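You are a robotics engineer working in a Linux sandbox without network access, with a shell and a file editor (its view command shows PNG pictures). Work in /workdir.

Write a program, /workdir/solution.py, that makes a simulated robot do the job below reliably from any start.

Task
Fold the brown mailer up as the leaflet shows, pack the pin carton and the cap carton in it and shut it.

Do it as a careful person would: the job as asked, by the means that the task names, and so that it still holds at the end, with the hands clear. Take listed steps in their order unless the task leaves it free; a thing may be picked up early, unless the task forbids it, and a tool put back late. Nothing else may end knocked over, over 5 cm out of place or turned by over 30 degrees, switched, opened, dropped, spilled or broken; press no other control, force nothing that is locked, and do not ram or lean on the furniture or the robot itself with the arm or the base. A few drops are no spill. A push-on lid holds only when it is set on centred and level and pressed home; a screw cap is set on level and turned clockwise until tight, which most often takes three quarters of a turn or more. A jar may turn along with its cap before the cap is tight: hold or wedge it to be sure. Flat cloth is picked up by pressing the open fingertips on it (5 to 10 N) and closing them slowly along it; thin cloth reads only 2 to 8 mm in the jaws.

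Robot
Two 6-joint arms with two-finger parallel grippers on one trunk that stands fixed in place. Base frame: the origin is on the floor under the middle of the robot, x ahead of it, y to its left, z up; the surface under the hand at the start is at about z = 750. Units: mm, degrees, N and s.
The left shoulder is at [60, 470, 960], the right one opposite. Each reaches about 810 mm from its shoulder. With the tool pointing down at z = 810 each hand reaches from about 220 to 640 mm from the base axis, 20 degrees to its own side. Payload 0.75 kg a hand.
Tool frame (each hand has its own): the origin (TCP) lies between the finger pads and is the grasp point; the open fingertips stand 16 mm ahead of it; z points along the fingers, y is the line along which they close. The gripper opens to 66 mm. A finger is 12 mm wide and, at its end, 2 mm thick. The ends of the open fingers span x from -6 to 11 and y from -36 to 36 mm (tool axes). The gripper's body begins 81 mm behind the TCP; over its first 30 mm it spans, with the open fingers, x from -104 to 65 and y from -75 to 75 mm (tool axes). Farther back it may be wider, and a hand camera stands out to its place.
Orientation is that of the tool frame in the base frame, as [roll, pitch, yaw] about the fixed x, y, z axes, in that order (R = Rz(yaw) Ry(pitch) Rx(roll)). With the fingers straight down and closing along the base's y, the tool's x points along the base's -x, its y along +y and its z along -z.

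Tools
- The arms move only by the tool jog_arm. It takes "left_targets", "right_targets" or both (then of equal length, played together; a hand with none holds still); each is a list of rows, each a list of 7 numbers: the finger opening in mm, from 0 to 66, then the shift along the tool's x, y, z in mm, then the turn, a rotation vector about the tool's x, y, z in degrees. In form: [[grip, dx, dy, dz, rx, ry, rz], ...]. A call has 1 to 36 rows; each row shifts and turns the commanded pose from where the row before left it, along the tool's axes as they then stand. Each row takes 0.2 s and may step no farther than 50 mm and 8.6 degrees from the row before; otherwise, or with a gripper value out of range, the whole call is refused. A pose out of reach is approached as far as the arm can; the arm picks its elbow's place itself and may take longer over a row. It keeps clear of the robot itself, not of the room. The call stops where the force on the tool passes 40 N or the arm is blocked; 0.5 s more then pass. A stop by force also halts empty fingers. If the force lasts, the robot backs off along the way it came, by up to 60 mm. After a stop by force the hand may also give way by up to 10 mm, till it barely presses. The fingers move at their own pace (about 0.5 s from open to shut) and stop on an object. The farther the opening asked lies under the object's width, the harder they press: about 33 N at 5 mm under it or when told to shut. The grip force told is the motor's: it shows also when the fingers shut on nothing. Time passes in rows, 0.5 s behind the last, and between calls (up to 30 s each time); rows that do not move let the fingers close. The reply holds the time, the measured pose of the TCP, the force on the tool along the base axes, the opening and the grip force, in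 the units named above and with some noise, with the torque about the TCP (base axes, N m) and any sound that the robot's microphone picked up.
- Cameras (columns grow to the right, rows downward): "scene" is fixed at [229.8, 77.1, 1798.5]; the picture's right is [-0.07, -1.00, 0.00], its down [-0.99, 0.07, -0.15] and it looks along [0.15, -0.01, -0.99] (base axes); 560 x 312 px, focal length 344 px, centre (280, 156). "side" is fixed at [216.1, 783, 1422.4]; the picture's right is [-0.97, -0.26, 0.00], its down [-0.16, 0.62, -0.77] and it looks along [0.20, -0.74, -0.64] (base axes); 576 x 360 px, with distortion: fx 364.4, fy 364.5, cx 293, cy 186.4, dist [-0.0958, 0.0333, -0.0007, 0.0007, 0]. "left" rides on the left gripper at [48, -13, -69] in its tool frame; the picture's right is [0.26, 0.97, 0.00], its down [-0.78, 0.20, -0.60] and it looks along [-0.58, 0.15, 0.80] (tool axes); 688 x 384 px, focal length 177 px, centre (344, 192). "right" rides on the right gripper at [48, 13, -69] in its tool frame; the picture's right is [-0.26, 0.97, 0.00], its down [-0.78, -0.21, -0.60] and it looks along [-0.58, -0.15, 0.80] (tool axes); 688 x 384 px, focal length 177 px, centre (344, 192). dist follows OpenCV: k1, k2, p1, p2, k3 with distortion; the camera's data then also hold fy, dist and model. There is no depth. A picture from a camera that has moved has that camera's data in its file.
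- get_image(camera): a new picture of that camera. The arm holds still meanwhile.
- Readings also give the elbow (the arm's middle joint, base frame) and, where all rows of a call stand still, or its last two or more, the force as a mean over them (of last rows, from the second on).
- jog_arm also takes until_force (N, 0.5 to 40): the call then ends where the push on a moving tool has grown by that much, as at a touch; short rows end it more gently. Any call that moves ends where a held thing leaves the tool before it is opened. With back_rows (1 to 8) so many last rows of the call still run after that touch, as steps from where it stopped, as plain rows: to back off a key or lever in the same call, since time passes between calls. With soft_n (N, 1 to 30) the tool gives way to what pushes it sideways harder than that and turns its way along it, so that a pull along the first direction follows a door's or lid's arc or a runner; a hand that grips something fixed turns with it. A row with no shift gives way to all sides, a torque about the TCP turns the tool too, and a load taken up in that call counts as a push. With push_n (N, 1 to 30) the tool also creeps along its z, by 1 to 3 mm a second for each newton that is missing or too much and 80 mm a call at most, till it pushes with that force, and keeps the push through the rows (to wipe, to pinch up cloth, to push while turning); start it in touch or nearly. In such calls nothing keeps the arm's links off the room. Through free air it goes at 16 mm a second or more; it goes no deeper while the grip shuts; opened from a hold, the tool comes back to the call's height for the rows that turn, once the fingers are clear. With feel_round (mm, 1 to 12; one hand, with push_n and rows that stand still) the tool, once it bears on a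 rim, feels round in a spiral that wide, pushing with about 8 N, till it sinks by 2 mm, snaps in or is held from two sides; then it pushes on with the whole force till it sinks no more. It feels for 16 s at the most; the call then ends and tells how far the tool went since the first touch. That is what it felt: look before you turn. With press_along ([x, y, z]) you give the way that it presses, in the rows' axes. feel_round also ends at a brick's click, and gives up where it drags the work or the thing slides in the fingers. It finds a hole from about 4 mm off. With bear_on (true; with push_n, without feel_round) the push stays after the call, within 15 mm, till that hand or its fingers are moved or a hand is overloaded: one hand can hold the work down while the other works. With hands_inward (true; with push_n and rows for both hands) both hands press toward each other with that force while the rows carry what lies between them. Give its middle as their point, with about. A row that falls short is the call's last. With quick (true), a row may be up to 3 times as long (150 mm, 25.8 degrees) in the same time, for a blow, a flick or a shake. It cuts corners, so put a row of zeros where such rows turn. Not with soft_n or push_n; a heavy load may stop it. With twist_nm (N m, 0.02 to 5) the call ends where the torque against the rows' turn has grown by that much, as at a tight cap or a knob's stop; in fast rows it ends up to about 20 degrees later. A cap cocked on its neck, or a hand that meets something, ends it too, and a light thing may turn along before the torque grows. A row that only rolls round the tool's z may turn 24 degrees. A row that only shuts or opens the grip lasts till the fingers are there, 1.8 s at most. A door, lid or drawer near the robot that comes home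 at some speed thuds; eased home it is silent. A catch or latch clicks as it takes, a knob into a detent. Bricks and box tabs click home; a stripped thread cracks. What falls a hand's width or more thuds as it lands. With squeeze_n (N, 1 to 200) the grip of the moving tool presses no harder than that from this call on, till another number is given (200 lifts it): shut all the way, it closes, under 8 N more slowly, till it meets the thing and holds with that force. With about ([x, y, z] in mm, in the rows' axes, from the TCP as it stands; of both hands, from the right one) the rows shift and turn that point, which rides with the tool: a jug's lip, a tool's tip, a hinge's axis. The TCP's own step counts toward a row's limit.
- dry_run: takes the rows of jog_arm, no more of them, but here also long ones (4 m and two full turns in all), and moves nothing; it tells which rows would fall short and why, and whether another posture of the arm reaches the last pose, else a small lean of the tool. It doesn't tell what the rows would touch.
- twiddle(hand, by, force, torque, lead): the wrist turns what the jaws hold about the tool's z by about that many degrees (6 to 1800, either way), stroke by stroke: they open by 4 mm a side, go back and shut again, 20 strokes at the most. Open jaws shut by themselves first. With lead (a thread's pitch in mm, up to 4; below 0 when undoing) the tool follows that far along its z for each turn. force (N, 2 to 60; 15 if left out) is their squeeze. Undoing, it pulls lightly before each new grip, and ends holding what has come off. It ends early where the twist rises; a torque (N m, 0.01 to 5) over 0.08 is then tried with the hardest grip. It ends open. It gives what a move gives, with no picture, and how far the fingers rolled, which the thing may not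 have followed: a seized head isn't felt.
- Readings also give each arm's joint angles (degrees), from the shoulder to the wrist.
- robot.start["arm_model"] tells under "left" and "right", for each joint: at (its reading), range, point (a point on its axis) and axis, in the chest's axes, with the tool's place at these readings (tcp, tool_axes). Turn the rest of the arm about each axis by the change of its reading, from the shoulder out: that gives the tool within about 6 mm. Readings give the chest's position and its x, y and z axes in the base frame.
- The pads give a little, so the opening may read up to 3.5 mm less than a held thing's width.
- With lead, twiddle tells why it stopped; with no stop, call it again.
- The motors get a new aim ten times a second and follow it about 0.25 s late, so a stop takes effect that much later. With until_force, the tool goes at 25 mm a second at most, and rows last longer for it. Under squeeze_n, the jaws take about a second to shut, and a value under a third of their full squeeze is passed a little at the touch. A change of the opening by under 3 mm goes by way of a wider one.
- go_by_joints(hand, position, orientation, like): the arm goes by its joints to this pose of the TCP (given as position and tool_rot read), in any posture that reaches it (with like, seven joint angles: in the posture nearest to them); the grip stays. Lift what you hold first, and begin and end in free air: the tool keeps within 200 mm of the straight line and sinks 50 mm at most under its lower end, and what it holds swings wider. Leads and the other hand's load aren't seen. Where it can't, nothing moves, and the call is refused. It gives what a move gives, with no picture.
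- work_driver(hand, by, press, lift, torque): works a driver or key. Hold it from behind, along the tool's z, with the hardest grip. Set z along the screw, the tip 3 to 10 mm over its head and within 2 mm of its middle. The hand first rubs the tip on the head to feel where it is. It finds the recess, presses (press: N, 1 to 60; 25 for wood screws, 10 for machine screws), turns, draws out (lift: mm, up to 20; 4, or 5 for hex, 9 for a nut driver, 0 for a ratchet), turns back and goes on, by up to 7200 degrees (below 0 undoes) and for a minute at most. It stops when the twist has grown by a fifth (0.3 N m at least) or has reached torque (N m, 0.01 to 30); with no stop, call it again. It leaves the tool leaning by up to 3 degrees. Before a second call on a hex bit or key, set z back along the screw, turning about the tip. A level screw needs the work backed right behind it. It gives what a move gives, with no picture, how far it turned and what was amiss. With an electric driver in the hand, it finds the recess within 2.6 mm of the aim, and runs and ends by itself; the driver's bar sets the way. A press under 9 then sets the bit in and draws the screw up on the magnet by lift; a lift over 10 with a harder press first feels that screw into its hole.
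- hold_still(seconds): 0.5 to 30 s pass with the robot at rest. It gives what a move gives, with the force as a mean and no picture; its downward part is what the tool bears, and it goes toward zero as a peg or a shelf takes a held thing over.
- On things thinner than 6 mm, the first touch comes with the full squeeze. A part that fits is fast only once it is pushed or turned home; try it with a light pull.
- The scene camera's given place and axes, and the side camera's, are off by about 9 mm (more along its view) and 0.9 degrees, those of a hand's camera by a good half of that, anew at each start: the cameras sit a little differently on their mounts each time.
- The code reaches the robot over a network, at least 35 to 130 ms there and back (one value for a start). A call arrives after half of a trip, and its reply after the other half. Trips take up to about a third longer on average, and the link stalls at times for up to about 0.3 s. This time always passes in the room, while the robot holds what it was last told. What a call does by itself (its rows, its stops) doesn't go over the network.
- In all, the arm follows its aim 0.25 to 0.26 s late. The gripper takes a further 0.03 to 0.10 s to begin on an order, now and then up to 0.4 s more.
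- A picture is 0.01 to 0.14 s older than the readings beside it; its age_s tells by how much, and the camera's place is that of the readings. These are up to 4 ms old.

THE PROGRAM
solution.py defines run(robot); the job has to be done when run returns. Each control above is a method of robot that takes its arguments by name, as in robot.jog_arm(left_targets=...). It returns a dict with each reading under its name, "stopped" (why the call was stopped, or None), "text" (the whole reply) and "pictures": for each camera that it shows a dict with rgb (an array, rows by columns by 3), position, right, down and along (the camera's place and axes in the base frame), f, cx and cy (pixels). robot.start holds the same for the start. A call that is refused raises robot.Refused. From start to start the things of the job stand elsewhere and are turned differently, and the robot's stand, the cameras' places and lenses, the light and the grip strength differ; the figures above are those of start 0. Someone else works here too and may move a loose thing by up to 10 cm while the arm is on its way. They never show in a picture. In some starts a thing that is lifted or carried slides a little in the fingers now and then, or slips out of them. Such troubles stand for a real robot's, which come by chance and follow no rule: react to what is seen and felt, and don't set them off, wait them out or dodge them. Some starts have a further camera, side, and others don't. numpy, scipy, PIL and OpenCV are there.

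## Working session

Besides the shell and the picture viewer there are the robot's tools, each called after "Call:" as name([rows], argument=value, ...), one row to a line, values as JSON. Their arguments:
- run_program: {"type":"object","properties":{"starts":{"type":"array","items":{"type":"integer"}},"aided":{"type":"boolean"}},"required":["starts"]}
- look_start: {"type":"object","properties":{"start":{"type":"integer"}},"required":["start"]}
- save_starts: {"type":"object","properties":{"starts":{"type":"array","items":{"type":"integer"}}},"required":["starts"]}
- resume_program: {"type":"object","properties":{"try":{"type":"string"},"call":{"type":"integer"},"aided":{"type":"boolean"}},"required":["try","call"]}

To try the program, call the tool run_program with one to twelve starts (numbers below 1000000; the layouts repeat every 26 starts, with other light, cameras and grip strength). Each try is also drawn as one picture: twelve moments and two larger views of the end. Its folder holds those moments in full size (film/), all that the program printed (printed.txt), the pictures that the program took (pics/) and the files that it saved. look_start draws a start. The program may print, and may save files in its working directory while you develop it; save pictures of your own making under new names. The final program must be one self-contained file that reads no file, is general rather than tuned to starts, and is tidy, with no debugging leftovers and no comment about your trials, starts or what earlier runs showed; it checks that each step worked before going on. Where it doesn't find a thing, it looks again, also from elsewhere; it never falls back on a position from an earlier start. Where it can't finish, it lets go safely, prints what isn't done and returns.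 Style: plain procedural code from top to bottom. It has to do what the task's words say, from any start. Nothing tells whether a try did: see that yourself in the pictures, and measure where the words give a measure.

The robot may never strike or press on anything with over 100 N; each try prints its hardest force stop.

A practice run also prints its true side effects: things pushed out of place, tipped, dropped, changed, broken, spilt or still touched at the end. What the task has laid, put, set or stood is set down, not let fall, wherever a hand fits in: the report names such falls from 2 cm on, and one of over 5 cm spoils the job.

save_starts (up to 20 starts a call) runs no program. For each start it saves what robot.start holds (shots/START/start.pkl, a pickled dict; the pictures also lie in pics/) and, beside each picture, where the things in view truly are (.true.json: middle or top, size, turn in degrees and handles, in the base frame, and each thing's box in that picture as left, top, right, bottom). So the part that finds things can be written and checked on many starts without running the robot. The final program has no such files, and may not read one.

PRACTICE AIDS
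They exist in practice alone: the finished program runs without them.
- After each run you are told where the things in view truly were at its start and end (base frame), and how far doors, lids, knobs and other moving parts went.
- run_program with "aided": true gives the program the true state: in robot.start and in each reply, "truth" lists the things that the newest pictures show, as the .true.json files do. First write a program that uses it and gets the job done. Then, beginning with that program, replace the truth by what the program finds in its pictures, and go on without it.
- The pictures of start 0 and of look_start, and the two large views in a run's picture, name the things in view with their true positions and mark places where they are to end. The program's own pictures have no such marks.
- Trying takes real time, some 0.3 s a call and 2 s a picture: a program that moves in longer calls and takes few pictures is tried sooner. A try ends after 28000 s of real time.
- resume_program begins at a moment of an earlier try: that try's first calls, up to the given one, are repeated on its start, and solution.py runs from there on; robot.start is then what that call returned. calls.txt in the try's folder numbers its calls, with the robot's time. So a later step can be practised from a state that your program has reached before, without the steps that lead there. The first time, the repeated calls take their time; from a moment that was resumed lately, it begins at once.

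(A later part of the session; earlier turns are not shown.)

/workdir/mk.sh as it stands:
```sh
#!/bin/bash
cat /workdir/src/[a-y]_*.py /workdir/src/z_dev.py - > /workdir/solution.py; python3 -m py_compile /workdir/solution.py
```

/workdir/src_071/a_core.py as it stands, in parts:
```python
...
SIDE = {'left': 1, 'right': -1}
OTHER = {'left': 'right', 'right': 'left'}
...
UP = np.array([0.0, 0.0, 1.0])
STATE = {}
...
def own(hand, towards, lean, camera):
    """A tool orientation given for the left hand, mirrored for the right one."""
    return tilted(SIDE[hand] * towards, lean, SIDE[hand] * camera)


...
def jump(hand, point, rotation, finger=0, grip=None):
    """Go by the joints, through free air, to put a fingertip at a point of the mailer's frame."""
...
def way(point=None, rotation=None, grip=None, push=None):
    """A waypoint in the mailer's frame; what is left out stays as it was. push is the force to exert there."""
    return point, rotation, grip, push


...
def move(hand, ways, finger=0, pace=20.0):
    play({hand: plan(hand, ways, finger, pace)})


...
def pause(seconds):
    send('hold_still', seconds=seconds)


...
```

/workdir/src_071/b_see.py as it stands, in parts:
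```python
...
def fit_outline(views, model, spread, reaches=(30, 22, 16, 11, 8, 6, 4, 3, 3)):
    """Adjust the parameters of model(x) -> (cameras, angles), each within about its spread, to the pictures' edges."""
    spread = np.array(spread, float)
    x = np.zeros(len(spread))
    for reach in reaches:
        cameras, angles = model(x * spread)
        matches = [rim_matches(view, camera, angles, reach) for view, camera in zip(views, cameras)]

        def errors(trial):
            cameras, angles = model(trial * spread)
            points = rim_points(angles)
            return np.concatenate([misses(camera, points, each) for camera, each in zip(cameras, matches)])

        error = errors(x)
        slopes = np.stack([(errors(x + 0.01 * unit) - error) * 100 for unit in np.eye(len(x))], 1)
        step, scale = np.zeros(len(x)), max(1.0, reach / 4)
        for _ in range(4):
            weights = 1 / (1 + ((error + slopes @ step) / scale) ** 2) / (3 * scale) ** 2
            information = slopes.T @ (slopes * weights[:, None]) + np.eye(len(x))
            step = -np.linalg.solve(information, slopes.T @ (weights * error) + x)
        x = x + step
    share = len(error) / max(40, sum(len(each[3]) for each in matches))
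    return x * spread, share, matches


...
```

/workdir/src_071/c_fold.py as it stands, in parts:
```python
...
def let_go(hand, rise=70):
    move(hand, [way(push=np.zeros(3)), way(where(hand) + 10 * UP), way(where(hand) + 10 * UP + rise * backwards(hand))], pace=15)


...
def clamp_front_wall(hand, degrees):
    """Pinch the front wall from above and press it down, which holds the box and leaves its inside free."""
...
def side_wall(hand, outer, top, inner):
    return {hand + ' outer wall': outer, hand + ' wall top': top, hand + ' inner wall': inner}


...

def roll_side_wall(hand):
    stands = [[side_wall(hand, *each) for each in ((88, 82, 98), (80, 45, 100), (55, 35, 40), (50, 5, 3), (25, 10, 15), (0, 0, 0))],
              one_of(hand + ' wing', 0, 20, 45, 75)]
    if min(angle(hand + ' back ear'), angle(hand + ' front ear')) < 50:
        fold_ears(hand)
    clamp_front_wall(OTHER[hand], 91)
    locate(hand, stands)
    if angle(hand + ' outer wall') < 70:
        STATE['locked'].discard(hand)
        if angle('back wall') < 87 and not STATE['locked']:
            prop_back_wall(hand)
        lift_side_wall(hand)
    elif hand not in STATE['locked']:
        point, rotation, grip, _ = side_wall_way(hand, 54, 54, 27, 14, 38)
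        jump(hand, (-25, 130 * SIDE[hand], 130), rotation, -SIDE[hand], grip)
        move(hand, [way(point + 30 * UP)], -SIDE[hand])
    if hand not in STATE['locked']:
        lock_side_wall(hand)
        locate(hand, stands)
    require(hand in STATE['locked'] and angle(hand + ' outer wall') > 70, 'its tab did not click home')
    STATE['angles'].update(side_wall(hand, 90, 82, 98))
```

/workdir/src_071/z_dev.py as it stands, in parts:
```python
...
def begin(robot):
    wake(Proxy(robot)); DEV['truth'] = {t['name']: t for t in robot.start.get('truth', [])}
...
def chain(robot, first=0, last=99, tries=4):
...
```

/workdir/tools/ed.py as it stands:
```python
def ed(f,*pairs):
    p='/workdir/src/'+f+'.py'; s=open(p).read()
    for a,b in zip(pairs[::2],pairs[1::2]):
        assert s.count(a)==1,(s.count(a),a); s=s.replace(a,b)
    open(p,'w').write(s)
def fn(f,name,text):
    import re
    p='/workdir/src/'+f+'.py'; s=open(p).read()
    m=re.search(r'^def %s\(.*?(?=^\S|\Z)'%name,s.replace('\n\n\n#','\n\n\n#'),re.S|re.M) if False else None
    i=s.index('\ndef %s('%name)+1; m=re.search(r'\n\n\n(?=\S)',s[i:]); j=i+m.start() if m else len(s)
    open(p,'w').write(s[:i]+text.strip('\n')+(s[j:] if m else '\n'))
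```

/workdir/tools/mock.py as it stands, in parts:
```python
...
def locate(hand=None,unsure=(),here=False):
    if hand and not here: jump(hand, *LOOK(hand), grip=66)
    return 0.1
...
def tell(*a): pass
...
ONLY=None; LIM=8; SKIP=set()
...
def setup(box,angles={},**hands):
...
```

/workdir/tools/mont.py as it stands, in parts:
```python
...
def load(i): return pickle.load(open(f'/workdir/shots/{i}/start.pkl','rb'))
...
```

View /workdir/runs/071_start6/film.png

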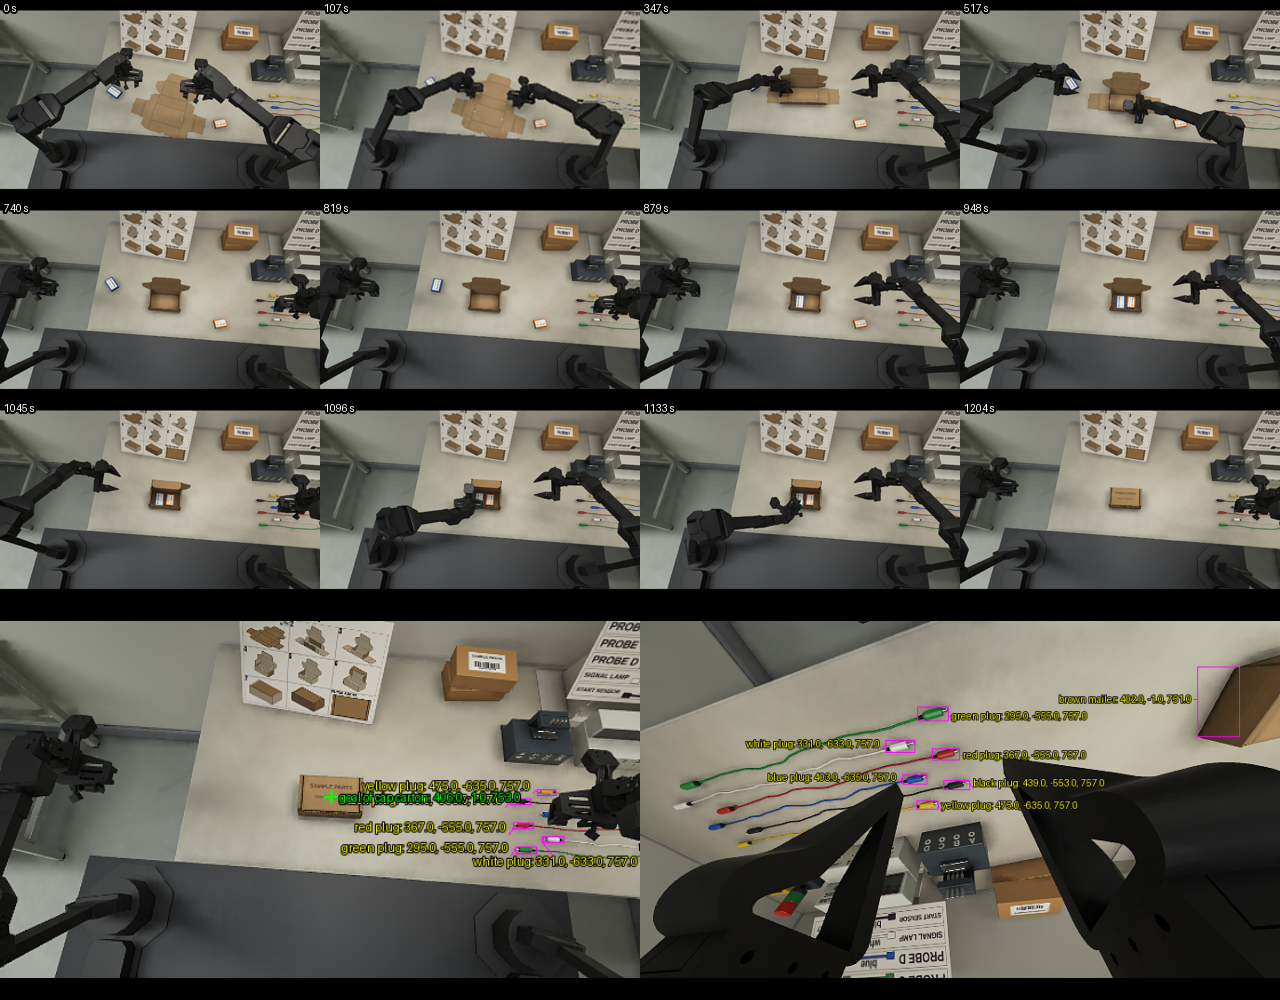

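```bash
cd /workdir; cat > tools/tops.py <<'E'
import sys,glob,pickle,re
for run in sys.argv[1:]:
  for d in sorted(glob.glob('/workdir/runs/%03d_*'%int(run)),key=lambda s:int(s.split('start')[1])):
    marks={int(m.group(1)):int(m.group(2)) for m in re.finditer(r'== mark s(\d+) call (\d+)',open(d+'/log.txt').read())}
    L=pickle.load(open(d+'/log.pkl','rb')); last={}; o={k:[] for k in ('left wall top','right wall top','front wall')}; todo=[k for k in sorted(marks) if k>=7]
    for n,k,st,r in L:
        while todo and n>marks[todo[0]]:
            todo.pop(0)
            for a in o: o[a].append('%3d'%last.get(a,-1))
        last.update({t['name'][13:]:round(t['now']) for t in r.get('truth',[]) if 'now' in t})
    print(d.split('start')[1].rjust(3),' | '.join(' '.join(v) for v in o.values()))
E
python3 tools/tops.py 71; W=150 ./lg 71.15 10 13 '[LR](out|be|fe|w)' | grep -v LOC | cut -c1-170
```

```text
  0  75  75  75  75  76  77  77 |   0  76  76  76  77  77  78 |  89  89  90  90  90  90  87
  2  79  79  80  80  80  80  80 |   0  78  78  78  78  79  79 |  89  89  89  89  89  89  88
  4  84  84  84  84  84  85  85 |   0  83  83  83  85  84  84 |  89  89  89  89  89  89  86
  6  78  79  79  79  79  80  80 |   0  77  77  77  78  78  78 |  89  89  89  89  89  89  85
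  8  81  81  81  81  82  84  84 |   0  82  82  82  88  87  87 |  89  88  88  88  88  88  86
  9  82  82  82  82  82  84  83 |   0  80  80  80  82  83  83 |  89  89  89  89  89  89  86
 11  78  78  78  78  79  79  79 |   0  79  79  79  81  81  81 |  89  89  89  89  89  89  83
 15  75  75  75  75  76  76  76 |   0  78  78  78  78  79  79 |  89  89  89  89  89  89  85
 16  78  78  78  78  79  79  79 |   0  78  78  78  78  79  79 |  89  88  89  89  89  88  85
 19  79  79  79  79  80  80  81 |   0  76  76  76  77  78  78 |  88  89  89  89  89  89  85
 21  78  78  78  78  79  79  80 |   0  81  81  81  85  84  84 |  89  89  89  89  89  89  85
 23  74  74  74  74  76  76  76 |   0  76  76  76  77  78  78 |  88  89  89  89  89  89  87
360 press r(-7 -82 41) e(-3.5 3.0 0.1) F(4 2 15) g8.4 [-2 0 1 y1] Lin=104 Ltop=75 Rin=102 Rtop=78 b=88 f=89
366 pinch tuck flap l(55 55 194) e(-0.2 -0.0 -0.3) F(-1 0 -1) g1.6 [1 -3 1 y-1] Ltop=75 Rin=102 Rtop=78 b=88 f=89 lid=2
367 125 l(26 54 142) e(-1.8 -0.7 -0.9) F(-1 2 0) g1.7 [3 -4 1 y-2] Lin=104 Ltop=75 Rin=102 Rtop=78 f=89 lid=4 tuck=122
369 tuck l(-15 178 179) e(0.6 -0.5 -2.2) F(1 -0 -1) [3 -4 1 y-2] Ltop=75 Rin=102 Rtop=78 b=88 f=89 lid=1 tuck=72
372 forward l(17 106 111) e(6.7 4.4 -1.2) F(3 0 -1) [2 -4 1 y-2] Lin=104 Llidw=48 Ltop=75 Rin=102 Rtop=78 f=89
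373 round l(28 47 110) e(-0.2 0.5 -2.1) F(-2 1 1) [2 -4 1 y-2] Llidw=138 Ltop=76 Rin=102 Rtop=78 f=89 lid=-3 tuck=71
374 peg l(40 48 110) e(1.9 1.1 -1.8) F(2 -1 -1) [3 -4 1 y-2] Llidw=156 Ltop=76 Rin=102 Rtop=78 f=89 tuck=71
376 wing l(17 200 110) e(0.6 -0.1 -1.8) F(1 0 -0) [3 -4 1 y-2] Llidw=88 Ltop=76 Rin=102 Rtop=78 b=91 f=89 tuck=71
== mark s11 call 379
387 press l(-6 85 40) e(-2.3 0.2 -0.9) F(4 -1 14) g8.7 [1 -2 1 y0] Lin=105 Llidw=88 Ltop=75 Rin=101 Rtop=78 b=91 f=89 tuck=71
393 forward r(17 -107 110) e(6.8 -4.9 -2.2) F(2 -0 -0) [1 -2 1 y0] Lin=105 Llidw=88 Ltop=75 Rin=101 Rlidw=44 Rtop=78 f=89
394 round r(26 -49 108) e(-1.5 -1.6 -3.7) F(-1 -1 0) [1 -2 1 y0] Lin=105 Llidw=88 Ltop=76 Rlidw=140 Rtop=78 f=89 lid=-2 tuck=71
395 peg r(38 -47 110) e(-0.0 -0.4 -2.5) F(0 1 0) [1 -2 1 y0] Lin=105 Llidw=88 Ltop=76 Rlidw=155 Rtop=79 f=89 tuck=71
397 wing r(16 -201 110) e(-0.2 -0.5 -2.1) F(1 -1 -1) [1 -2 1 y0] Lin=105 Llidw=88 Ltop=76 Rlidw=92 Rtop=79 b=89 f=89 tuck=71
== mark s12 call 400
411 pinned l(-42 19 59) e(0.1 -0.5 1.0) F(1 -1 14) [2 -3 1 y-1] Lin=104 Llidw=88 Ltop=76 Rin=100 Rtop=79 b=89 f=88
415 round r(42 -26 150) e(0.3 -0.7 -0.3) F(2 2 -0) [1 -3 1 y-1] Lin=104 Llidw=88 Ltop=76 Rlidw=92 Rtop=79 b=89 f=88 tuck=72
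416 pinched w37.4 r(32 -26 143) e(1.9 -1.4 7.0) F(0 -2 5) [1 -3 1 y-1] Lin=103 Llidw=88 Ltop=76 Rlidw=92 Rtop=79 b=91 f=88 lid=7 tuck=117
417 8 (2 -0 5) w37.4 r(30 -25 141) e(2.0 -0.4 5.5) F(3 -0 3) [1 -3 1 y-1] Lin=103 Llidw=88 Ltop=76 Rlidw=92 Rtop=79 b=91 f=88 lid=7 tuck=119
418 18 (2 -0 3) w36.9 r(15 -25 133) e(4.0 -0.3 7.4) F(1 1 4) [1 -3 1 y-1] Lin=103 Llidw=88 Ltop=76 Rlidw=92 Rtop=79 b=91 f=88 lid=15 tuck=121
419 28 (1 0 2) w37.2 r(3 -25 124) e(4.8 0.2 8.7) F(-0 -0 3) [1 -3 1 y-1] Lin=103 Llidw=88 Ltop=76 Rin=100 Rlidw=92 Rtop=79 f=88 lid=26 tuck=121
420 38 (-0 1 -1) w37.9 r(-9 -24 112) e(4.4 1.2 7.8) F(2 1 3) [1 -3 1 y-1] Lin=103 Llidw=88 Ltop=76 Rin=100 Rlidw=92 Rtop=79 f=88 lid=38 tuck=120
421 47 (-3 1 -3) w37.6 r(-19 -24 100) e(1.8 2.0 4.7) F(1 3 1) [1 -3 1 y-1] Lin=103 Llidw=88 Ltop=76 Rin=100 Rlidw=92 Rtop=79 f=88 lid=51 tuck=118
421 holder l(-44 20 59) e(-0.9 -0.9 1.1) F(1 1 15) [1 -3 1 y-1] Lin=103 Llidw=88 Ltop=76 Rin=100 Rlidw=92 Rtop=79 f=88 lid=51 tuck=118
423 lost r(-24 -24 94) e(-2.6 0.9 1.0) F(0 -1 2) [1 -4 1 y-1] Llidw=88 Ltop=76 Rin=100 Rlidw=92 Rtop=79 b=91 f=87 lid=56 tuck=115
427 55 (-2 2 2) w36.9 r(-23 -23 95) e(-2.1 1.7 2.2) F(-2 -1 3) [1 -3 1 y-1] Llidw=88 Ltop=76 Rin=100 Rlidw=92 Rtop=79 b=91 f=87 lid=55 tuck=115
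428 63 (-2 2 1) w37.1 r(-27 -23 84) e(-3.5 3.4 3.0) F(-2 0 1) [2 -3 1 y-1] Llidw=88 Ltop=76 Rin=100 Rlidw=92 Rtop=79 b=91 f=87 lid=63 tuck=114
429 70 (1 0 1) w37.4 r(-26 -25 74) e(-1.8 3.3 3.4) F(-1 1 1) [6 -4 1 y0] Llidw=88 Ltop=76 Rin=100 Rlidw=92 Rtop=79 b=91 f=87 lid=70 tuck=111
432 82 r(-10 -16 73) e(6.7 -2.0 4.5) F(1 0 2) [4 -2 1 y-1] Llidw=89 Ltop=76 Rin=100 Rlidw=92 Rtop=79 b=91 f=85 lid=80 tuck=97
433 90 r(-18 -16 60) e(-0.5 -2.3 -1.2) F(-2 -3 2) [0 -2 1 y-3] Ltop=76 Rin=100 Rlidw=92 Rtop=79 b=91 f=85 lid=91 tuck=88
436 end [0 -2 1 y-3] Llidw=89 Ltop=76 Rin=100 Rlidw=92 Rtop=79 b=91 f=85 lid=91 tuck=88
```

```bash
cd /workdir; W=150 ./lg 71.6 8 9 '[LR](out|be|fe|w|in|top|lidw)|b|f' | grep -vE "LOC|packed" | cut -c1-120; grep -B4 -A1 "slipped" runs/067_start20/log.txt | cut -c1-100; grep -E "^ *(35[0-9]|36[0-9]|37[0-9]|33[0-9]|34[0-9])\b" runs/071_start6/calls.txt | cut -c1-150 | head -50
```

```text
305 seek (467 324 42) 0.70 [4 0 1 y0] 
307 sight (3 3 -2) 0.78 [4 0 1 y0]
309 sight (-1 0 0) 0.77 [4 0 1 y0]
311 grasp l(91 327 7) e(0.3 0.8 1.3) F(0 -0 -2) g53.6 [4 0 1 y0]
312 lift l(89 327 19) e(-1.3 1.1 -2.4) F(1 0 -3) g53.6 [4 0 1 y0]
!! pack the pin carton: a carton slipped out of the fingers
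313  [4 0 1 y0]
328 seek (461 294 0) 0.68 [4 0 1 y0] 
330 sight (3 0 2) 0.78 [4 0 1 y0]
332 sight (0 0 0) 0.76 [4 0 1 y0]
334 grasp l(86 294 6) e(0.3 0.4 0.5) F(2 -0 1) g53.6 [4 0 1 y0]
335 lift l(84 294 16) e(-2.1 1.0 -4.8) F(-1 1 -3) g53.6 [4 0 1 y0]
!! pack the pin carton: a carton slipped out of the fingers
336  [4 0 1 y0]
350 seek (461 294 174) 0.66 [4 0 1 y0] 
352 sight (3 0 0) 0.78 [4 0 1 y0]
354 sight (-1 -1 0) 0.76 [4 0 1 y0]
356 grasp l(84 292 7) e(-0.8 -0.3 1.2) F(-2 1 2) g53.8 [4 0 1 y0]
357 lift l(84 292 17) e(-0.5 -0.0 -4.2) F(1 -1 -3) g53.8 [4 0 1 y0]
361 above l(-2 30 77) e(-2.1 -0.9 -3.3) F(1 -1 -2) g53.8 [5 0 1 y0]
362 held 4.0 0.69 [5 0 1 y0]
363 down l(4 29 14) e(0.2 -1.0 4.2) F(-4 5 -1) g53.8 [7 -2 1 y0]
364 open l(4 29 9) e(0.5 -1.1 -0.2) F(-1 1 0) [6 -2 1 y-1]
366 out l(-30 151 129) e(0.4 0.5 -0.9) F(-1 0 -0) [6 -2 1 y-1]
32 sight (1 4 0) 0.79 [-8 -1 1 y0] 
34 sight (0 0 0) 0.78 [-8 -1 1 y0] 
36 grasp l(-128 331 7) e(0.9 -0.6 1.3) F(0 1 0) g53.2 [-8 -1 1 y0] 
37 lift l(-129 331 19) e(-0.2 -0.2 -1.9) F(2 -1 -3) g53.2 [-8 -1 1 y0] 
!! move the pin carton aside: a carton slipped out of the fingers
38  [-8 -1 1 y0] 
330 798.9 s get_image
331 800.7 s jog_arm
332 800.7 s get_image
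333 802.5 s jog_arm
334 804.3 s jog_arm
335 805.6 s jog_arm
336 807.7 s jog_arm
337 809.4 s jog_arm
338 812.5 s jog_arm
339 814.3 s jog_arm
340 817.5 s jog_arm
341 818.2 s go_by_joints
342 819.0 s go_by_joints
343 819.1 s get_image
344 823.4 s jog_arm
345 823.4 s get_image
346 823.5 s get_image
347 827.1 s jog_arm
348 827.1 s get_image
349 830.6 s jog_arm
350 830.6 s get_image
351 833.7 s jog_arm
352 833.7 s get_image
353 835.5 s jog_arm
354 835.6 s get_image
355 837.4 s jog_arm
356 839.2 s jog_arm
357 840.6 s jog_arm
358 848.4 s jog_arm
359 850.3 s jog_arm
360 850.4 s get_image
361 853.7 s jog_arm
362 853.8 s get_image
363 857.6 s jog_arm
364 859.1 s jog_arm
365 861.1 s jog_arm
366 864.1 s jog_arm
367 867.3 s jog_arm
368 867.4 s get_image
369 867.4 s get_image
370 871.0 s jog_arm
371 871.1 s get_image
372 874.6 s jog_arm
373 874.7 s get_image
374 879.0 s jog_arm
375 879.0 s get_image
376 879.1 s get_image
377 882.7 s jog_arm
378 882.8 s get_image
379 886.2 s jog_arm
```

```bash
cd /workdir; cat tools/mock.py | head -60; cat /tmp/m5.py | head -30
```

```text
import sys,glob,traceback
from scipy.spatial import cKDTree
exec(open('/workdir/tools/clear.py').read())
for f in sorted(glob.glob('/workdir/src/[c-y]_*.py')): exec(compile(open(f).read(),f,'exec'))
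class Fake:
    Refused=RuntimeError
    def rep(s): return dict(stopped=None,text='',**{h+'_grip_width':max(1.8,STATE[h]['grip']) for h in SIDE},**{h+'_ft_force':[0,0,0] for h in SIDE})
    def __getattr__(s,k): return lambda **kw: s.rep()
def locate(hand=None,unsure=(),here=False):
    if hand and not here: jump(hand, *LOOK(hand), grip=66)
    return 0.1
LOOK=lambda hand:((10, 225 * SIDE[hand], 200), own(hand, 90, 50, 90))
def take(n): return None
def choose(v,c): STATE['angles'].update(c[0])
def opening(h): return {'carton':STATE[h]['grip']+5}.get(STATE[h]['holds'],max(8,STATE[h]['grip']))
def holding(h): return True
def after(name,fn):
    f=globals()[name]
    def g(*a):
        r=f(*a); fn(*a); return r
    globals()[name]=g
def lock_fix(h): STATE['locked'].add(h)
after('lock_side_wall',lock_fix)
after('swing_front_wall',lambda *a: STATE['angles'].update({'front wall':88}))
FOOT=[]
def true_joints(h): return inverse(h,*STATE[h]['goal'])
def tell(*a): pass
def f0(*a): return ''
pic=mark=tell
BOD={}
def pts(hand,p,R,g):
    g=int(round(g/4)*4)
    if g not in BOD: BOD[g]={k:v[::2] for k,v in body(g).items()}
    B={k:v@R.T+p for k,v in BOD[g].items()}
    P=forward(hand,inverse(hand,p,R))[2]; ball=np.vstack([np.eye(3),-np.eye(3)])*35
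    B['arm']=(np.linspace(P[3],P[2],8)[:,None]+ball).reshape(-1,3)
    return {k:(v-[*STATE['box'][:2],TABLE])@box_axes() for k,v in B.items()}
ONLY=None; LIM=8; SKIP=set()
def DEVHOOK(hand,st,finger):
    arm=STATE[hand]; kind='move'
    if finger is None:
        kind='JUMP'; q0=true_joints(hand); S=[(*forward(hand,q0+(st-q0)*t)[:2],arm['grip']) for t in np.linspace(0,1,14)]
    else: S=[s[:3] for s in st][::max(1,len(st)//14)]+[st[-1][:3]]
    o=OTHER[hand]; T=cKDTree(np.vstack(list(pts(o,*STATE[o]['goal'],STATE[o]['grip']).values())))
    poses=panel_poses(STATE['angles']); hit={}; qs=[]
    for i,(p,R,g) in enumerate(S):
        qs.append(inverse(hand,p,R))
        for k,P in pts(hand,p,R,g).items():
            low=P[P[:,2]<28]; FOOT.append((low@box_axes().T)[:,:2]+STATE['box'][:2])
            def note(n,d,lim):
                key=(k[0] if k[0] in 'tf' else k)+'/'+n
                if d<lim and d<hit.get(key,(99,))[0]: hit[key]=(d,i)
            if k[0] not in'tf' or kind=='JUMP': note('table',P[:,2].min(),LIM)
            W=P@box_axes().T+[*STATE['box'][:2],0]; note('robot',np.hypot(np.maximum(W[:,0]-180,0),np.maximum(W[:,2]-105,0)).min(),32)
            note('OTHER',T.query(P)[0].min(),25)
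            for n,ol in OUTLINES.items():
                if poses[n][0][2,2]>.999 and abs(poses[n][1][2])<1 or n in SKIP: continue
                note(n.replace('left ','L').replace('right ','R'),plate_dist((P-poses[n][1])@poses[n][0],ol).min(),LIM if kind=='move' else 20)
    qs=np.array(qs); w=[]
    if qs[:,2].min()<35: w.append('q3=%d'%qs[:,2].min())
def opening(h): return {'carton':STATE[h]['grip']+5}.get(STATE[h]['holds'],max(8,STATE[h]['grip']))
LOCK={**side_wall('left',90,82,98),**side_wall('right',90,82,98),'front wall':89,'back wall':87,**{s+' %s ear'%e:88 for s in SIDE for e in('back','front')}}
for x in (385,403):
  print('-- flaps',x); setup((x,0,0),LOCK); ONLY='JUMP'; fold_flaps('left'); fold_flaps('right'); ONLY=None
  print('-- shut'); setup((x,0,0),{**LOCK,'left wing':88,'right wing':88,'tuck flap':72}); locate('right'); lower_lid(); press_lid()
```

```bash
cd /workdir; cat > /tmp/ed1.py <<'E'
exec(open('/workdir/tools/ed.py').read())
ed('c_fold','''def roll_side_wall(hand):''','''def seat_side_wall(hand):
    """Press the shut fingers across the wall's top, so that the tab goes right down in its slot."""
    spot, rotation = np.array([-5, 70 * SIDE[hand], 57]), own(hand, 90, 46, 180)
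    jump(hand, spot + (0, 40 * SIDE[hand], 55), rotation, grip=0)
    move(hand, [way(spot + 15 * UP, rotation)], pace=15)
    move(hand, [way(spot), way(push=-9 * UP)], pace=3); tell('seat', hand)
    pause(2)
    let_go(hand); tell('seated')


def roll_side_wall(hand):''','''    STATE['angles'].update(side_wall(hand, 90, 82, 98))''','''    seat_side_wall(hand)
    STATE['angles'].update(side_wall(hand, 90, 90, 90))''')
ed('f_main','for _ in range(4):','for _ in range(6):')
E
python3 /tmp/ed1.py; cat > /tmp/m6.py <<'E'
LOCK={**side_wall('left',90,82,98),**side_wall('right',90,82,98),'front wall':89,'back wall':87,**{s+' %s ear'%e:88 for s in SIDE for e in('back','front')}}
for x in (368,388):
 for h in SIDE:
  print('--',x,h); setup((x,0,0),LOCK); ONLY='none'; clamp_front_wall(OTHER[h],91); locate(h); ONLY=None; seat_side_wall(h)
E
python3 tools/mock.py < /tmp/m6.py
```

```text
-- 368 left
seat_side_wall:406 l move t/Lwall top 0@4; t/Linner wall 0@4; t/Louter wall 1@4; f/Louter wall 7@4; f/Lwall top 7@4
seat_side_wall:408>let_go:40 l move f/Louter wall 7@0; f/Lwall top 7@0; t/Louter wall 1@0; t/Lwall top 0@0; t/Linner wall 0@0
-- 368 right
seat_side_wall:406 r move t/Rwall top 0@4; t/Rinner wall 0@4; t/Router wall 1@4; f/Router wall 7@4; f/Rwall top 7@4
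seat_side_wall:408>let_go:40 r move t/Rwall top 0@0; t/Rinner wall 0@0; f/Router wall 7@0; f/Rwall top 7@0; t/Router wall 1@0
-- 388 left
seat_side_wall:406 l move t/Lwall top 0@4; t/Linner wall 0@4; t/Louter wall 1@4; f/Louter wall 7@4; f/Lwall top 7@4
seat_side_wall:408>let_go:40 l move f/Louter wall 7@0; f/Lwall top 7@0; t/Louter wall 1@0; t/Lwall top 0@0; t/Linner wall 0@0
-- 388 right
seat_side_wall:406 r move t/Rwall top 0@4; t/Rinner wall 0@4; t/Router wall 1@4; f/Router wall 7@4; f/Rwall top 7@4
seat_side_wall:408>let_go:40 r move t/Rwall top 0@0; t/Rinner wall 0@0; f/Router wall 7@0; f/Rwall top 7@0; t/Router wall 1@0
```

```bash
cd /workdir; ./mk.sh <<'E'
def trial(robot):
    begin(robot); chain(robot,0,99,6)
E
cp -r src src_072
```

```text
(no output)
```

Call:
run_program(starts=[24,25,27,29,31,33,36,38,39,40,43,46], aided=true)

```text
start 24: the program ran to its end; ended at 1346 s after 525 calls; force stops 0; side effects: none; picture: runs/072_start24/film.png
truly, at the start (base frame, mm): brown mailer middle [346.0, 37.0, 751.0], turned -116.0 degrees; pin carton middle [424.0, 312.0, 758.0], turned -14.0 degrees; brown mailer inside top [349.0, 35.0, 753.0], turned -116.0 degrees; cap carton middle [383.0, -277.0, 759.0], turned -119.0 degrees; brown mailer right wall top middle [281.0, -99.0, 751.0], turned to -0.0 degrees (shut 90.0, open 0.0); brown mailer right inner wall middle [267.0, -128.0, 751.0], turned to -0.0 degrees (shut 90.0, open 0.0); brown mailer right back ear middle [371.0, -94.0, 751.0], turned to 0.0 degrees (shut 90.0, open 0.0); brown mailer right outer wall middle [295.0, -70.0, 751.0], turned to -0.0 degrees (shut 90.0, open 0.0); brown mailer right lid wing middle [448.0, -121.0, 751.0], turned to 0.0 degrees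 (shut 90.0, open 0.0); brown mailer right front ear middle [228.0, -26.0, 751.0], turned to -0.0 degrees (shut 90.0, open 0.0); brown mailer back wall middle [419.0, 2.0, 751.0], turned to -0.0 degrees (shut 90.0, open 0.0); brown mailer lid middle [490.0, -32.0, 751.0], turned to -0.0 degrees (shut 90.0, open 0.0); brown mailer left front ear middle [320.0, 168.0, 751.0], turned to -0.0 degrees (shut 90.0, open 0.0); brown mailer left inner wall middle [424.0, 202.0, 751.0], turned to -0.0 degrees (shut 90.0, open 0.0); brown mailer left wall top middle [411.0, 173.0, 751.0], turned to -0.0 degrees (shut 90.0, open 0.0); brown mailer left outer wall middle [396.0, 143.0, 751.0], turned to -0.0 degrees (shut 90.0, open 0.0)
truly, at the end (base frame, mm): brown mailer middle [383.0, 3.0, 751.0], turned -91.0 degrees; pin carton middle [384.0, 35.0, 761.0], turned -1.0 degrees; brown mailer inside top [387.0, 3.0, 753.0], turned -91.0 degrees; cap carton middle [380.0, -31.0, 762.0], turned -1.0 degrees; green plug middle [345.0, -505.0, 757.0], turned -90.0 degrees; white plug middle [381.0, -583.0, 757.0], turned -90.0 degrees; red plug middle [417.0, -505.0, 757.0], turned -90.0 degrees; blue plug middle [453.0, -585.0, 757.0], turned -90.0 degrees; black plug middle [489.0, -503.0, 757.0], turned -90.0 degrees; yellow plug middle [525.0, -585.0, 757.0], turned -90.0 degrees
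truly, parts that move: brown mailer right wall top turns from 90 (shut) to 0 (open) degrees: -0 at the start, -1 to 99.6 on the way, 91.6 at the end; brown mailer right inner wall turns from 90 (shut) to 0 (open) degrees: -0 at the start, -0.5 to 112.2 on the way, 87.7 at the end; brown mailer right back ear turns from 90 (shut) to 0 (open) degrees: 0 at the start, -41.3 to 144.7 on the way, 89.5 at the end; brown mailer right outer wall turns from 90 (shut) to 0 (open) degrees: -0 at the start, -1.5 to 90.4 on the way, 89.5 at the end; brown mailer right lid wing turns from 90 (shut) to 0 (open) degrees: 0 at the start, -11.2 to 155.5 on the way, 93 at the end; brown mailer right front ear turns from 90 (shut) to 0 (open) degrees: -0 at the start, -17.7 to 140.5 on the way, 89.4 at the end; brown mailer back wall turns from 90 (shut) to 0 (open) degrees: -0 at the start, -0.1 to 151.5 on the way, 91.3 at the end; brown mailer lid turns from 90 (shut) to 0 (open) degrees: -0 at the start, -2.9 to 91.4 on the way, 91.4 at the end
SUMMARY step 13 t 1346.4 real 1758 ['7:the side flap did not come up, perhaps because an '] [-4 -1 1 y0]

start 25: the program ran to its end; ended at 1191 s after 463 calls; force stops 0; side effects: none; picture: runs/072_start25/film.png
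truly, at the start (base frame, mm): brown mailer middle [347.0, -86.0, 751.0], turned -56.0 degrees; pin carton middle [380.0, 179.0, 758.0], turned 20.0 degrees; brown mailer inside top [351.0, -84.0, 753.0], turned -56.0 degrees; cap carton middle [339.0, -471.0, 759.0], turned 53.0 degrees; brown mailer left back ear middle [352.0, 47.0, 751.0], turned to 0.0 degrees (shut 90.0, open 0.0); brown mailer left outer wall middle [281.0, 11.0, 751.0], turned to -0.0 degrees (shut 90.0, open 0.0); brown mailer back wall middle [414.0, -40.0, 751.0], turned to -0.0 degrees (shut 90.0, open 0.0); brown mailer left wall top middle [262.0, 38.0, 751.0], turned to -0.0 degrees (shut 90.0, open 0.0); brown mailer left lid wing middle [424.0, 86.0, 751.0], turned to 0.0 degrees (shut 90.0, open 0.0); brown mailer left inner wall middle [244.0, 64.0, 751.0], turned to -0.0 degrees (shut 90.0, open 0.0); brown mailer lid middle [480.0, 5.0, 751.0], turned to -0.0 degrees (shut 90.0, open 0.0); brown mailer left front ear middle [221.0, -43.0, 751.0], turned to -0.0 degrees (shut 90.0, open 0.0); brown mailer front wall middle [281.0, -132.0, 751.0], turned to 0.0 degrees (shut 90.0, open 0.0); brown mailer right back ear middle [474.0, -130.0, 751.0], turned to 0.0 degrees (shut 90.0, open 0.0); brown mailer tuck flap middle [542.0, 47.0, 751.0], turned to -0.0 degrees (shut 90.0, open 0.0); brown mailer right outer wall middle [414.0, -184.0, 751.0], turned to -0.0 degrees (shut 90.0, open 0.0)
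truly, at the end (base frame, mm): brown mailer middle [388.0, 1.0, 751.0], turned -91.0 degrees; pin carton middle [389.0, 34.0, 761.0], turned -3.0 degrees; brown mailer inside top [392.0, 1.0, 753.0], turned -91.0 degrees; cap carton middle [387.0, -33.0, 762.0], turned 178.0 degrees; green plug middle [295.0, -655.0, 757.0], turned -90.0 degrees; red plug middle [367.0, -655.0, 757.0], turned -90.0 degrees; black plug middle [439.0, -653.0, 757.0], turned -90.0 degrees; white plug middle [331.0, -733.0, 757.0], turned -90.0 degrees; blue plug middle [403.0, -735.0, 757.0], turned -90.0 degrees
truly, parts that move: brown mailer left back ear turns from 90 (shut) to 0 (open) degrees: 0 at the start, -37.2 to 144.2 on the way, 89.5 at the end; brown mailer left outer wall turns from 90 (shut) to 0 (open) degrees: -0 at the start, -0.1 to 90.4 on the way, 89.5 at the end; brown mailer back wall turns from 90 (shut) to 0 (open) degrees: -0 at the start, -0.1 to 150.5 on the way, 91.3 at the end; brown mailer left wall top turns from 90 (shut) to 0 (open) degrees: -0 at the start, -0.8 to 99.5 on the way, 87.9 at the end; brown mailer left lid wing turns from 90 (shut) to 0 (open) degrees: 0 at the start, 0 to 156.6 on the way, 93.1 at the end; brown mailer left inner wall turns from 90 (shut) to 0 (open) degrees: -0 at the start, -0.7 to 112.7 on the way, 91.4 at the end; brown mailer lid turns from 90 (shut) to 0 (open) degrees: -0 at the start, -4.9 to 91.4 on the way, 91.3 at the end; brown mailer left front ear turns from 90 (shut) to 0 (open) degrees: -0 at the start, -18.3 to 140.7 on the way, 89.4 at the end
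SUMMARY step 13 t 1190.8 real 1673  [-1 1 1 y0]

start 27: the program ran to its end; ended at 1226 s after 484 calls; force stops 0; side effects: none; picture: runs/072_start27/film.png
truly, at the start (base frame, mm): brown mailer middle [306.0, 10.0, 751.0], turned -125.0 degrees; pin carton middle [358.0, 284.0, 758.0], turned 51.0 degrees; brown mailer inside top [309.0, 8.0, 753.0], turned -125.0 degrees; cap carton middle [309.0, -301.0, 759.0], turned -175.0 degrees; brown mailer left outer wall middle [373.0, 107.0, 751.0], turned to -0.0 degrees (shut 90.0, open 0.0); brown mailer left front ear middle [302.0, 143.0, 751.0], turned to -0.0 degrees (shut 90.0, open 0.0); brown mailer left wall top middle [392.0, 134.0, 751.0], turned to -0.0 degrees (shut 90.0, open 0.0); brown mailer left inner wall middle [410.0, 160.0, 751.0], turned to -0.0 degrees (shut 90.0, open 0.0); brown mailer front wall middle [240.0, 56.0, 751.0], turned to 0.0 degrees (shut 90.0, open 0.0); brown mailer left back ear middle [433.0, 52.0, 751.0], turned to 0.0 degrees (shut 90.0, open 0.0); brown mailer back wall middle [372.0, -37.0, 751.0], turned to -0.0 degrees (shut 90.0, open 0.0); brown mailer left lid wing middle [494.0, -1.0, 751.0], turned to 0.0 degrees (shut 90.0, open 0.0); brown mailer right front ear middle [179.0, -33.0, 751.0], turned to -0.0 degrees (shut 90.0, open 0.0); brown mailer right outer wall middle [238.0, -87.0, 751.0], turned to -0.0 degrees (shut 90.0, open 0.0); brown mailer right back ear middle [310.0, -124.0, 751.0], turned to 0.0 degrees (shut 90.0, open 0.0); brown mailer right wall top middle [220.0, -114.0, 751.0], turned to -0.0 degrees (shut 90.0, open 0.0)
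truly, at the end (base frame, mm): brown mailer middle [395.0, 9.0, 751.0], turned -86.0 degrees; pin carton middle [395.0, 41.0, 761.0], turned 2.0 degrees; brown mailer inside top [399.0, 9.0, 753.0], turned -86.0 degrees; cap carton middle [397.0, -24.0, 762.0], turned -176.0 degrees; green plug middle [295.0, -555.0, 757.0], turned -90.0 degrees; red plug middle [367.0, -555.0, 757.0], turned -90.0 degrees; white plug middle [331.0, -633.0, 757.0], turned -90.0 degrees; black plug middle [439.0, -553.0, 757.0], turned -90.0 degrees; blue plug middle [403.0, -635.0, 757.0], turned -90.0 degrees; yellow plug middle [475.0, -635.0, 757.0], turned -90.0 degrees
truly, parts that move: brown mailer left outer wall turns from 90 (shut) to 0 (open) degrees: -0 at the start, -0.1 to 90.4 on the way, 89.5 at the end; brown mailer left front ear turns from 90 (shut) to 0 (open) degrees: -0 at the start, -17 to 143.2 on the way, 89.4 at the end; brown mailer left wall top turns from 90 (shut) to 0 (open) degrees: -0 at the start, -0 to 98.6 on the way, 92.1 at the end; brown mailer left inner wall turns from 90 (shut) to 0 (open) degrees: -0 at the start, -0 to 113.1 on the way, 87.1 at the end; brown mailer front wall turns from 90 (shut) to 0 (open) degrees: 0 at the start, 0 to 142.5 on the way, 86.9 at the end; brown mailer left back ear turns from 90 (shut) to 0 (open) degrees: 0 at the start, -33.3 to 148.3 on the way, 89.5 at the end; brown mailer back wall turns from 90 (shut) to 0 (open) degrees: -0 at the start, -0 to 149.5 on the way, 91.1 at the end; brown mailer left lid wing turns from 90 (shut) to 0 (open) degrees: 0 at the start, 0 to 150.4 on the way, 89 at the end
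SUMMARY step 13 t 1226.3 real 1628 ['2:the cap carton has moved'] [-2 1 1 y0]

start 29: the program ran to its end; ended at 1471 s after 588 calls; force stops 0; side effects: none; picture: runs/072_start29/film.png
truly, at the start (base frame, mm): brown mailer middle [359.0, -51.0, 751.0], turned -94.0 degrees; pin carton middle [306.0, 294.0, 758.0], turned 57.0 degrees; brown mailer inside top [363.0, -51.0, 753.0], turned -94.0 degrees; cap carton middle [465.0, -283.0, 759.0], turned 7.0 degrees; brown mailer right inner wall middle [347.0, -234.0, 751.0], turned to -0.0 degrees (shut 90.0, open 0.0); brown mailer right wall top middle [349.0, -202.0, 751.0], turned to -0.0 degrees (shut 90.0, open 0.0); brown mailer right outer wall middle [351.0, -169.0, 751.0], turned to -0.0 degrees (shut 90.0, open 0.0); brown mailer right front ear middle [273.0, -153.0, 751.0], turned to -0.0 degrees (shut 90.0, open 0.0); brown mailer right back ear middle [431.0, -163.0, 751.0], turned to 0.0 degrees (shut 90.0, open 0.0); brown mailer right lid wing middle [513.0, -160.0, 751.0], turned to 0.0 degrees (shut 90.0, open 0.0); brown mailer front wall middle [278.0, -46.0, 751.0], turned to 0.0 degrees (shut 90.0, open 0.0); brown mailer back wall middle [440.0, -56.0, 751.0], turned to -0.0 degrees (shut 90.0, open 0.0); brown mailer left wall top middle [368.0, 99.0, 751.0], turned to -0.0 degrees (shut 90.0, open 0.0); brown mailer left inner wall middle [370.0, 131.0, 751.0], turned to -0.0 degrees (shut 90.0, open 0.0); brown mailer left outer wall middle [366.0, 67.0, 751.0], turned to -0.0 degrees (shut 90.0, open 0.0); brown mailer left front ear middle [286.0, 61.0, 751.0], turned to -0.0 degrees (shut 90.0, open 0.0)
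truly, at the end (base frame, mm): brown mailer middle [372.0, -1.0, 751.0], turned -96.0 degrees; pin carton middle [477.0, 313.0, 758.0], turned 14.0 degrees; brown mailer inside top [376.0, -2.0, 753.0], turned -96.0 degrees; cap carton middle [464.0, -319.0, 759.0], turned -40.0 degrees; green plug middle [295.0, -555.0, 757.0], turned -90.0 degrees; red plug middle [367.0, -555.0, 757.0], turned -90.0 degrees; white plug middle [331.0, -633.0, 757.0], turned -90.0 degrees; black plug middle [439.0, -553.0, 757.0], turned -90.0 degrees; blue plug middle [403.0, -635.0, 757.0], turned -90.0 degrees; yellow plug middle [475.0, -635.0, 757.0], turned -90.0 degrees; brown mailer right wall top middle [360.0, -126.0, 801.0], turned to 36.3 degrees (shut 90.0, open 0.0)
truly, parts that move: brown mailer right inner wall turns from 90 (shut) to 0 (open) degrees: -0 at the start, -0.1 to 135.4 on the way, 77.5 at the end; brown mailer right wall top turns from 90 (shut) to 0 (open) degrees: -0 at the start, -0.6 to 64.2 on the way, 36.3 at the end; brown mailer right outer wall turns from 90 (shut) to 0 (open) degrees: -0 at the start, -1.4 to 90.6 on the way, 51.3 at the end; brown mailer right front ear turns from 90 (shut) to 0 (open) degrees: -0 at the start, -11.9 to 144.9 on the way, 85.9 at the end; brown mailer right back ear turns from 90 (shut) to 0 (open) degrees: 0 at the start, -31.7 to 143.5 on the way, 84.9 at the end; brown mailer right lid wing turns from 90 (shut) to 0 (open) degrees: 0 at the start, -10.8 to 58.1 on the way, -0.1 at the end; brown mailer front wall turns from 90 (shut) to 0 (open) degrees: 0 at the start, 0 to 140.6 on the way, 89.5 at the end; brown mailer back wall turns from 90 (shut) to 0 (open) degrees: -0 at the start, -0.1 to 149.2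 on the way, 88.2 at the end
SUMMARY step 8 t 1471.2 real 2026 ['8:its tab did not click home', '8:its tab did not click home', '8:its tab did not click home', '8:its tab did not click home', '8:its tab did not click home', '8:its tab did not click home'] [-1 0 1 y-1] Rtop=36

start 31: the program ran to its end; ended at 1222 s after 493 calls; force stops 1, the hardest at 40 N; side effects: none; picture: runs/072_start31/film.png
truly, at the start (base frame, mm): brown mailer middle [347.0, 13.0, 751.0], turned -97.0 degrees; pin carton middle [307.0, 330.0, 758.0], turned -135.0 degrees; brown mailer inside top [351.0, 13.0, 753.0], turned -97.0 degrees; cap carton middle [402.0, -326.0, 759.0], turned 80.0 degrees; brown mailer right outer wall middle [332.0, -104.0, 751.0], turned to -0.0 degrees (shut 90.0, open 0.0); brown mailer right wall top middle [328.0, -136.0, 751.0], turned to -0.0 degrees (shut 90.0, open 0.0); brown mailer right back ear middle [412.0, -103.0, 751.0], turned to 0.0 degrees (shut 90.0, open 0.0); brown mailer right inner wall middle [324.0, -168.0, 751.0], turned to -0.0 degrees (shut 90.0, open 0.0); brown mailer right front ear middle [255.0, -83.0, 751.0], turned to -0.0 degrees (shut 90.0, open 0.0); brown mailer back wall middle [428.0, 3.0, 751.0], turned to -0.0 degrees (shut 90.0, open 0.0); brown mailer front wall middle [267.0, 24.0, 751.0], turned to 0.0 degrees (shut 90.0, open 0.0); brown mailer right lid wing middle [494.0, -105.0, 751.0], turned to 0.0 degrees (shut 90.0, open 0.0); brown mailer left inner wall middle [371.0, 195.0, 751.0], turned to -0.0 degrees (shut 90.0, open 0.0); brown mailer left wall top middle [367.0, 163.0, 751.0], turned to -0.0 degrees (shut 90.0, open 0.0); brown mailer lid middle [507.0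, -7.0, 751.0], turned to -0.0 degrees (shut 90.0, open 0.0); brown mailer left outer wall middle [363.0, 130.0, 751.0], turned to -0.0 degrees (shut 90.0, open 0.0)
truly, at the end (base frame, mm): brown mailer middle [394.0, -3.0, 751.0], turned -89.0 degrees; pin carton middle [392.0, 24.0, 761.0], turned -179.0 degrees; brown mailer inside top [398.0, -3.0, 753.0], turned -89.0 degrees; cap carton middle [394.0, -36.0, 762.0], turned -180.0 degrees; green plug middle [295.0, -505.0, 757.0], turned -90.0 degrees; red plug middle [367.0, -505.0, 757.0], turned -90.0 degrees; white plug middle [331.0, -583.0, 757.0], turned -90.0 degrees; blue plug middle [403.0, -585.0, 757.0], turned -90.0 degrees; black plug middle [439.0, -503.0, 757.0], turned -90.0 degrees; yellow plug middle [475.0, -585.0, 757.0], turned -90.0 degrees
truly, parts that move: brown mailer right outer wall turns from 90 (shut) to 0 (open) degrees: -0 at the start, -1.6 to 90.4 on the way, 89.5 at the end; brown mailer right wall top turns from 90 (shut) to 0 (open) degrees: -0 at the start, -0.6 to 98.4 on the way, 92.4 at the end; brown mailer right back ear turns from 90 (shut) to 0 (open) degrees: 0 at the start, -32.4 to 144.7 on the way, 89.5 at the end; brown mailer right inner wall turns from 90 (shut) to 0 (open) degrees: -0 at the start, -0.3 to 112 on the way, 86.9 at the end; brown mailer right front ear turns from 90 (shut) to 0 (open) degrees: -0 at the start, -12.8 to 146.2 on the way, 89.4 at the end; brown mailer back wall turns from 90 (shut) to 0 (open) degrees: -0 at the start, -0.1 to 149.3 on the way, 91.2 at the end; brown mailer front wall turns from 90 (shut) to 0 (open) degrees: 0 at the start, 0 to 141 on the way, 84.7 at the end; brown mailer right lid wing turns from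 90 (shut) to 0 (open) degrees: 0 at the start, -10.5 to 156 on the way, 91 at the end
SUMMARY step 13 t 1221.7 real 1643 ['4:stopped in row 6 (left hand): the force on the too'] [-3 1 1 y0]

start 33: the program ran to its end; ended at 1340 s after 542 calls; force stops 0; side effects: none; picture: runs/072_start33/film.png
truly, at the start (base frame, mm): brown mailer middle [321.0, -55.0, 751.0], turned -124.0 degrees; pin carton middle [410.0, 285.0, 758.0], turned 26.0 degrees; brown mailer inside top [324.0, -57.0, 753.0], turned -124.0 degrees; cap carton middle [319.0, -334.0, 759.0], turned -172.0 degrees; brown mailer left front ear middle [315.0, 79.0, 751.0], turned to -0.0 degrees (shut 90.0, open 0.0); brown mailer right back ear middle [327.0, -188.0, 751.0], turned to 0.0 degrees (shut 90.0, open 0.0); brown mailer right lid wing middle [399.0, -226.0, 751.0], turned to 0.0 degrees (shut 90.0, open 0.0); brown mailer left wall top middle [406.0, 70.0, 751.0], turned to -0.0 degrees (shut 90.0, open 0.0); brown mailer left outer wall middle [387.0, 43.0, 751.0], turned to -0.0 degrees (shut 90.0, open 0.0); brown mailer left inner wall middle [424.0, 97.0, 751.0], turned to -0.0 degrees (shut 90.0, open 0.0); brown mailer back wall middle [388.0, -100.0, 751.0], turned to -0.0 degrees (shut 90.0, open 0.0); brown mailer lid middle [454.0, -145.0, 751.0], turned to -0.0 degrees (shut 90.0, open 0.0); brown mailer right outer wall middle [255.0, -152.0, 751.0], turned to -0.0 degrees (shut 90.0, open 0.0); brown mailer front wall middle [254.0, -9.0, 751.0], turned to 0.0 degrees (shut 90.0, open 0.0); brown mailer right wall top middle [236.0, -179.0, 751.0], turned to -0.0 degrees (shut 90.0, open 0.0); brown mailer right inner wall middle [219.0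, -206.0, 751.0], turned to -0.0 degrees (shut 90.0, open 0.0)
truly, at the end (base frame, mm): brown mailer middle [389.0, 9.0, 751.0], turned -87.0 degrees; pin carton middle [389.0, 41.0, 761.0], turned 2.0 degrees; brown mailer inside top [393.0, 9.0, 753.0], turned -87.0 degrees; cap carton middle [390.0, -26.0, 762.0], turned -176.0 degrees; green plug middle [295.0, -605.0, 757.0], turned -90.0 degrees; red plug middle [367.0, -605.0, 757.0], turned -90.0 degrees; black plug middle [439.0, -603.0, 757.0], turned -90.0 degrees; white plug middle [331.0, -683.0, 757.0], turned -90.0 degrees; blue plug middle [403.0, -685.0, 757.0], turned -90.0 degrees; yellow plug middle [475.0, -685.0, 757.0], turned -90.0 degrees
truly, parts that move: brown mailer left front ear turns from 90 (shut) to 0 (open) degrees: -0 at the start, -10.4 to 141.3 on the way, 89.4 at the end; brown mailer right back ear turns from 90 (shut) to 0 (open) degrees: 0 at the start, -46 to 143.8 on the way, 89.5 at the end; brown mailer right lid wing turns from 90 (shut) to 0 (open) degrees: 0 at the start, -10.7 to 155.3 on the way, 90.7 at the end; brown mailer left wall top turns from 90 (shut) to 0 (open) degrees: -0 at the start, -0.7 to 98.3 on the way, 91.9 at the end; brown mailer left outer wall turns from 90 (shut) to 0 (open) degrees: -0 at the start, -0.1 to 90.4 on the way, 89.5 at the end; brown mailer left inner wall turns from 90 (shut) to 0 (open) degrees: -0 at the start, -0.4 to 109.5 on the way, 87.3 at the end; brown mailer back wall turns from 90 (shut) to 0 (open) degrees: -0 at the start, -0 to 152.7 on the way, 91.3 at the end; brown mailer lid turns from 90 (shut) to 0 (open) degrees: -0 at the start, -2.3 to 91.4 on the way, 91.4 at the end
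SUMMARY step 13 t 1340.4 real 1865 ['7:the side flap did not come up, perhaps because an '] [-5 5 1 y1]

start 36: the program ran to its end; ended at 1158 s after 457 calls; force stops 0; side effects: none; picture: runs/072_start36/film.png
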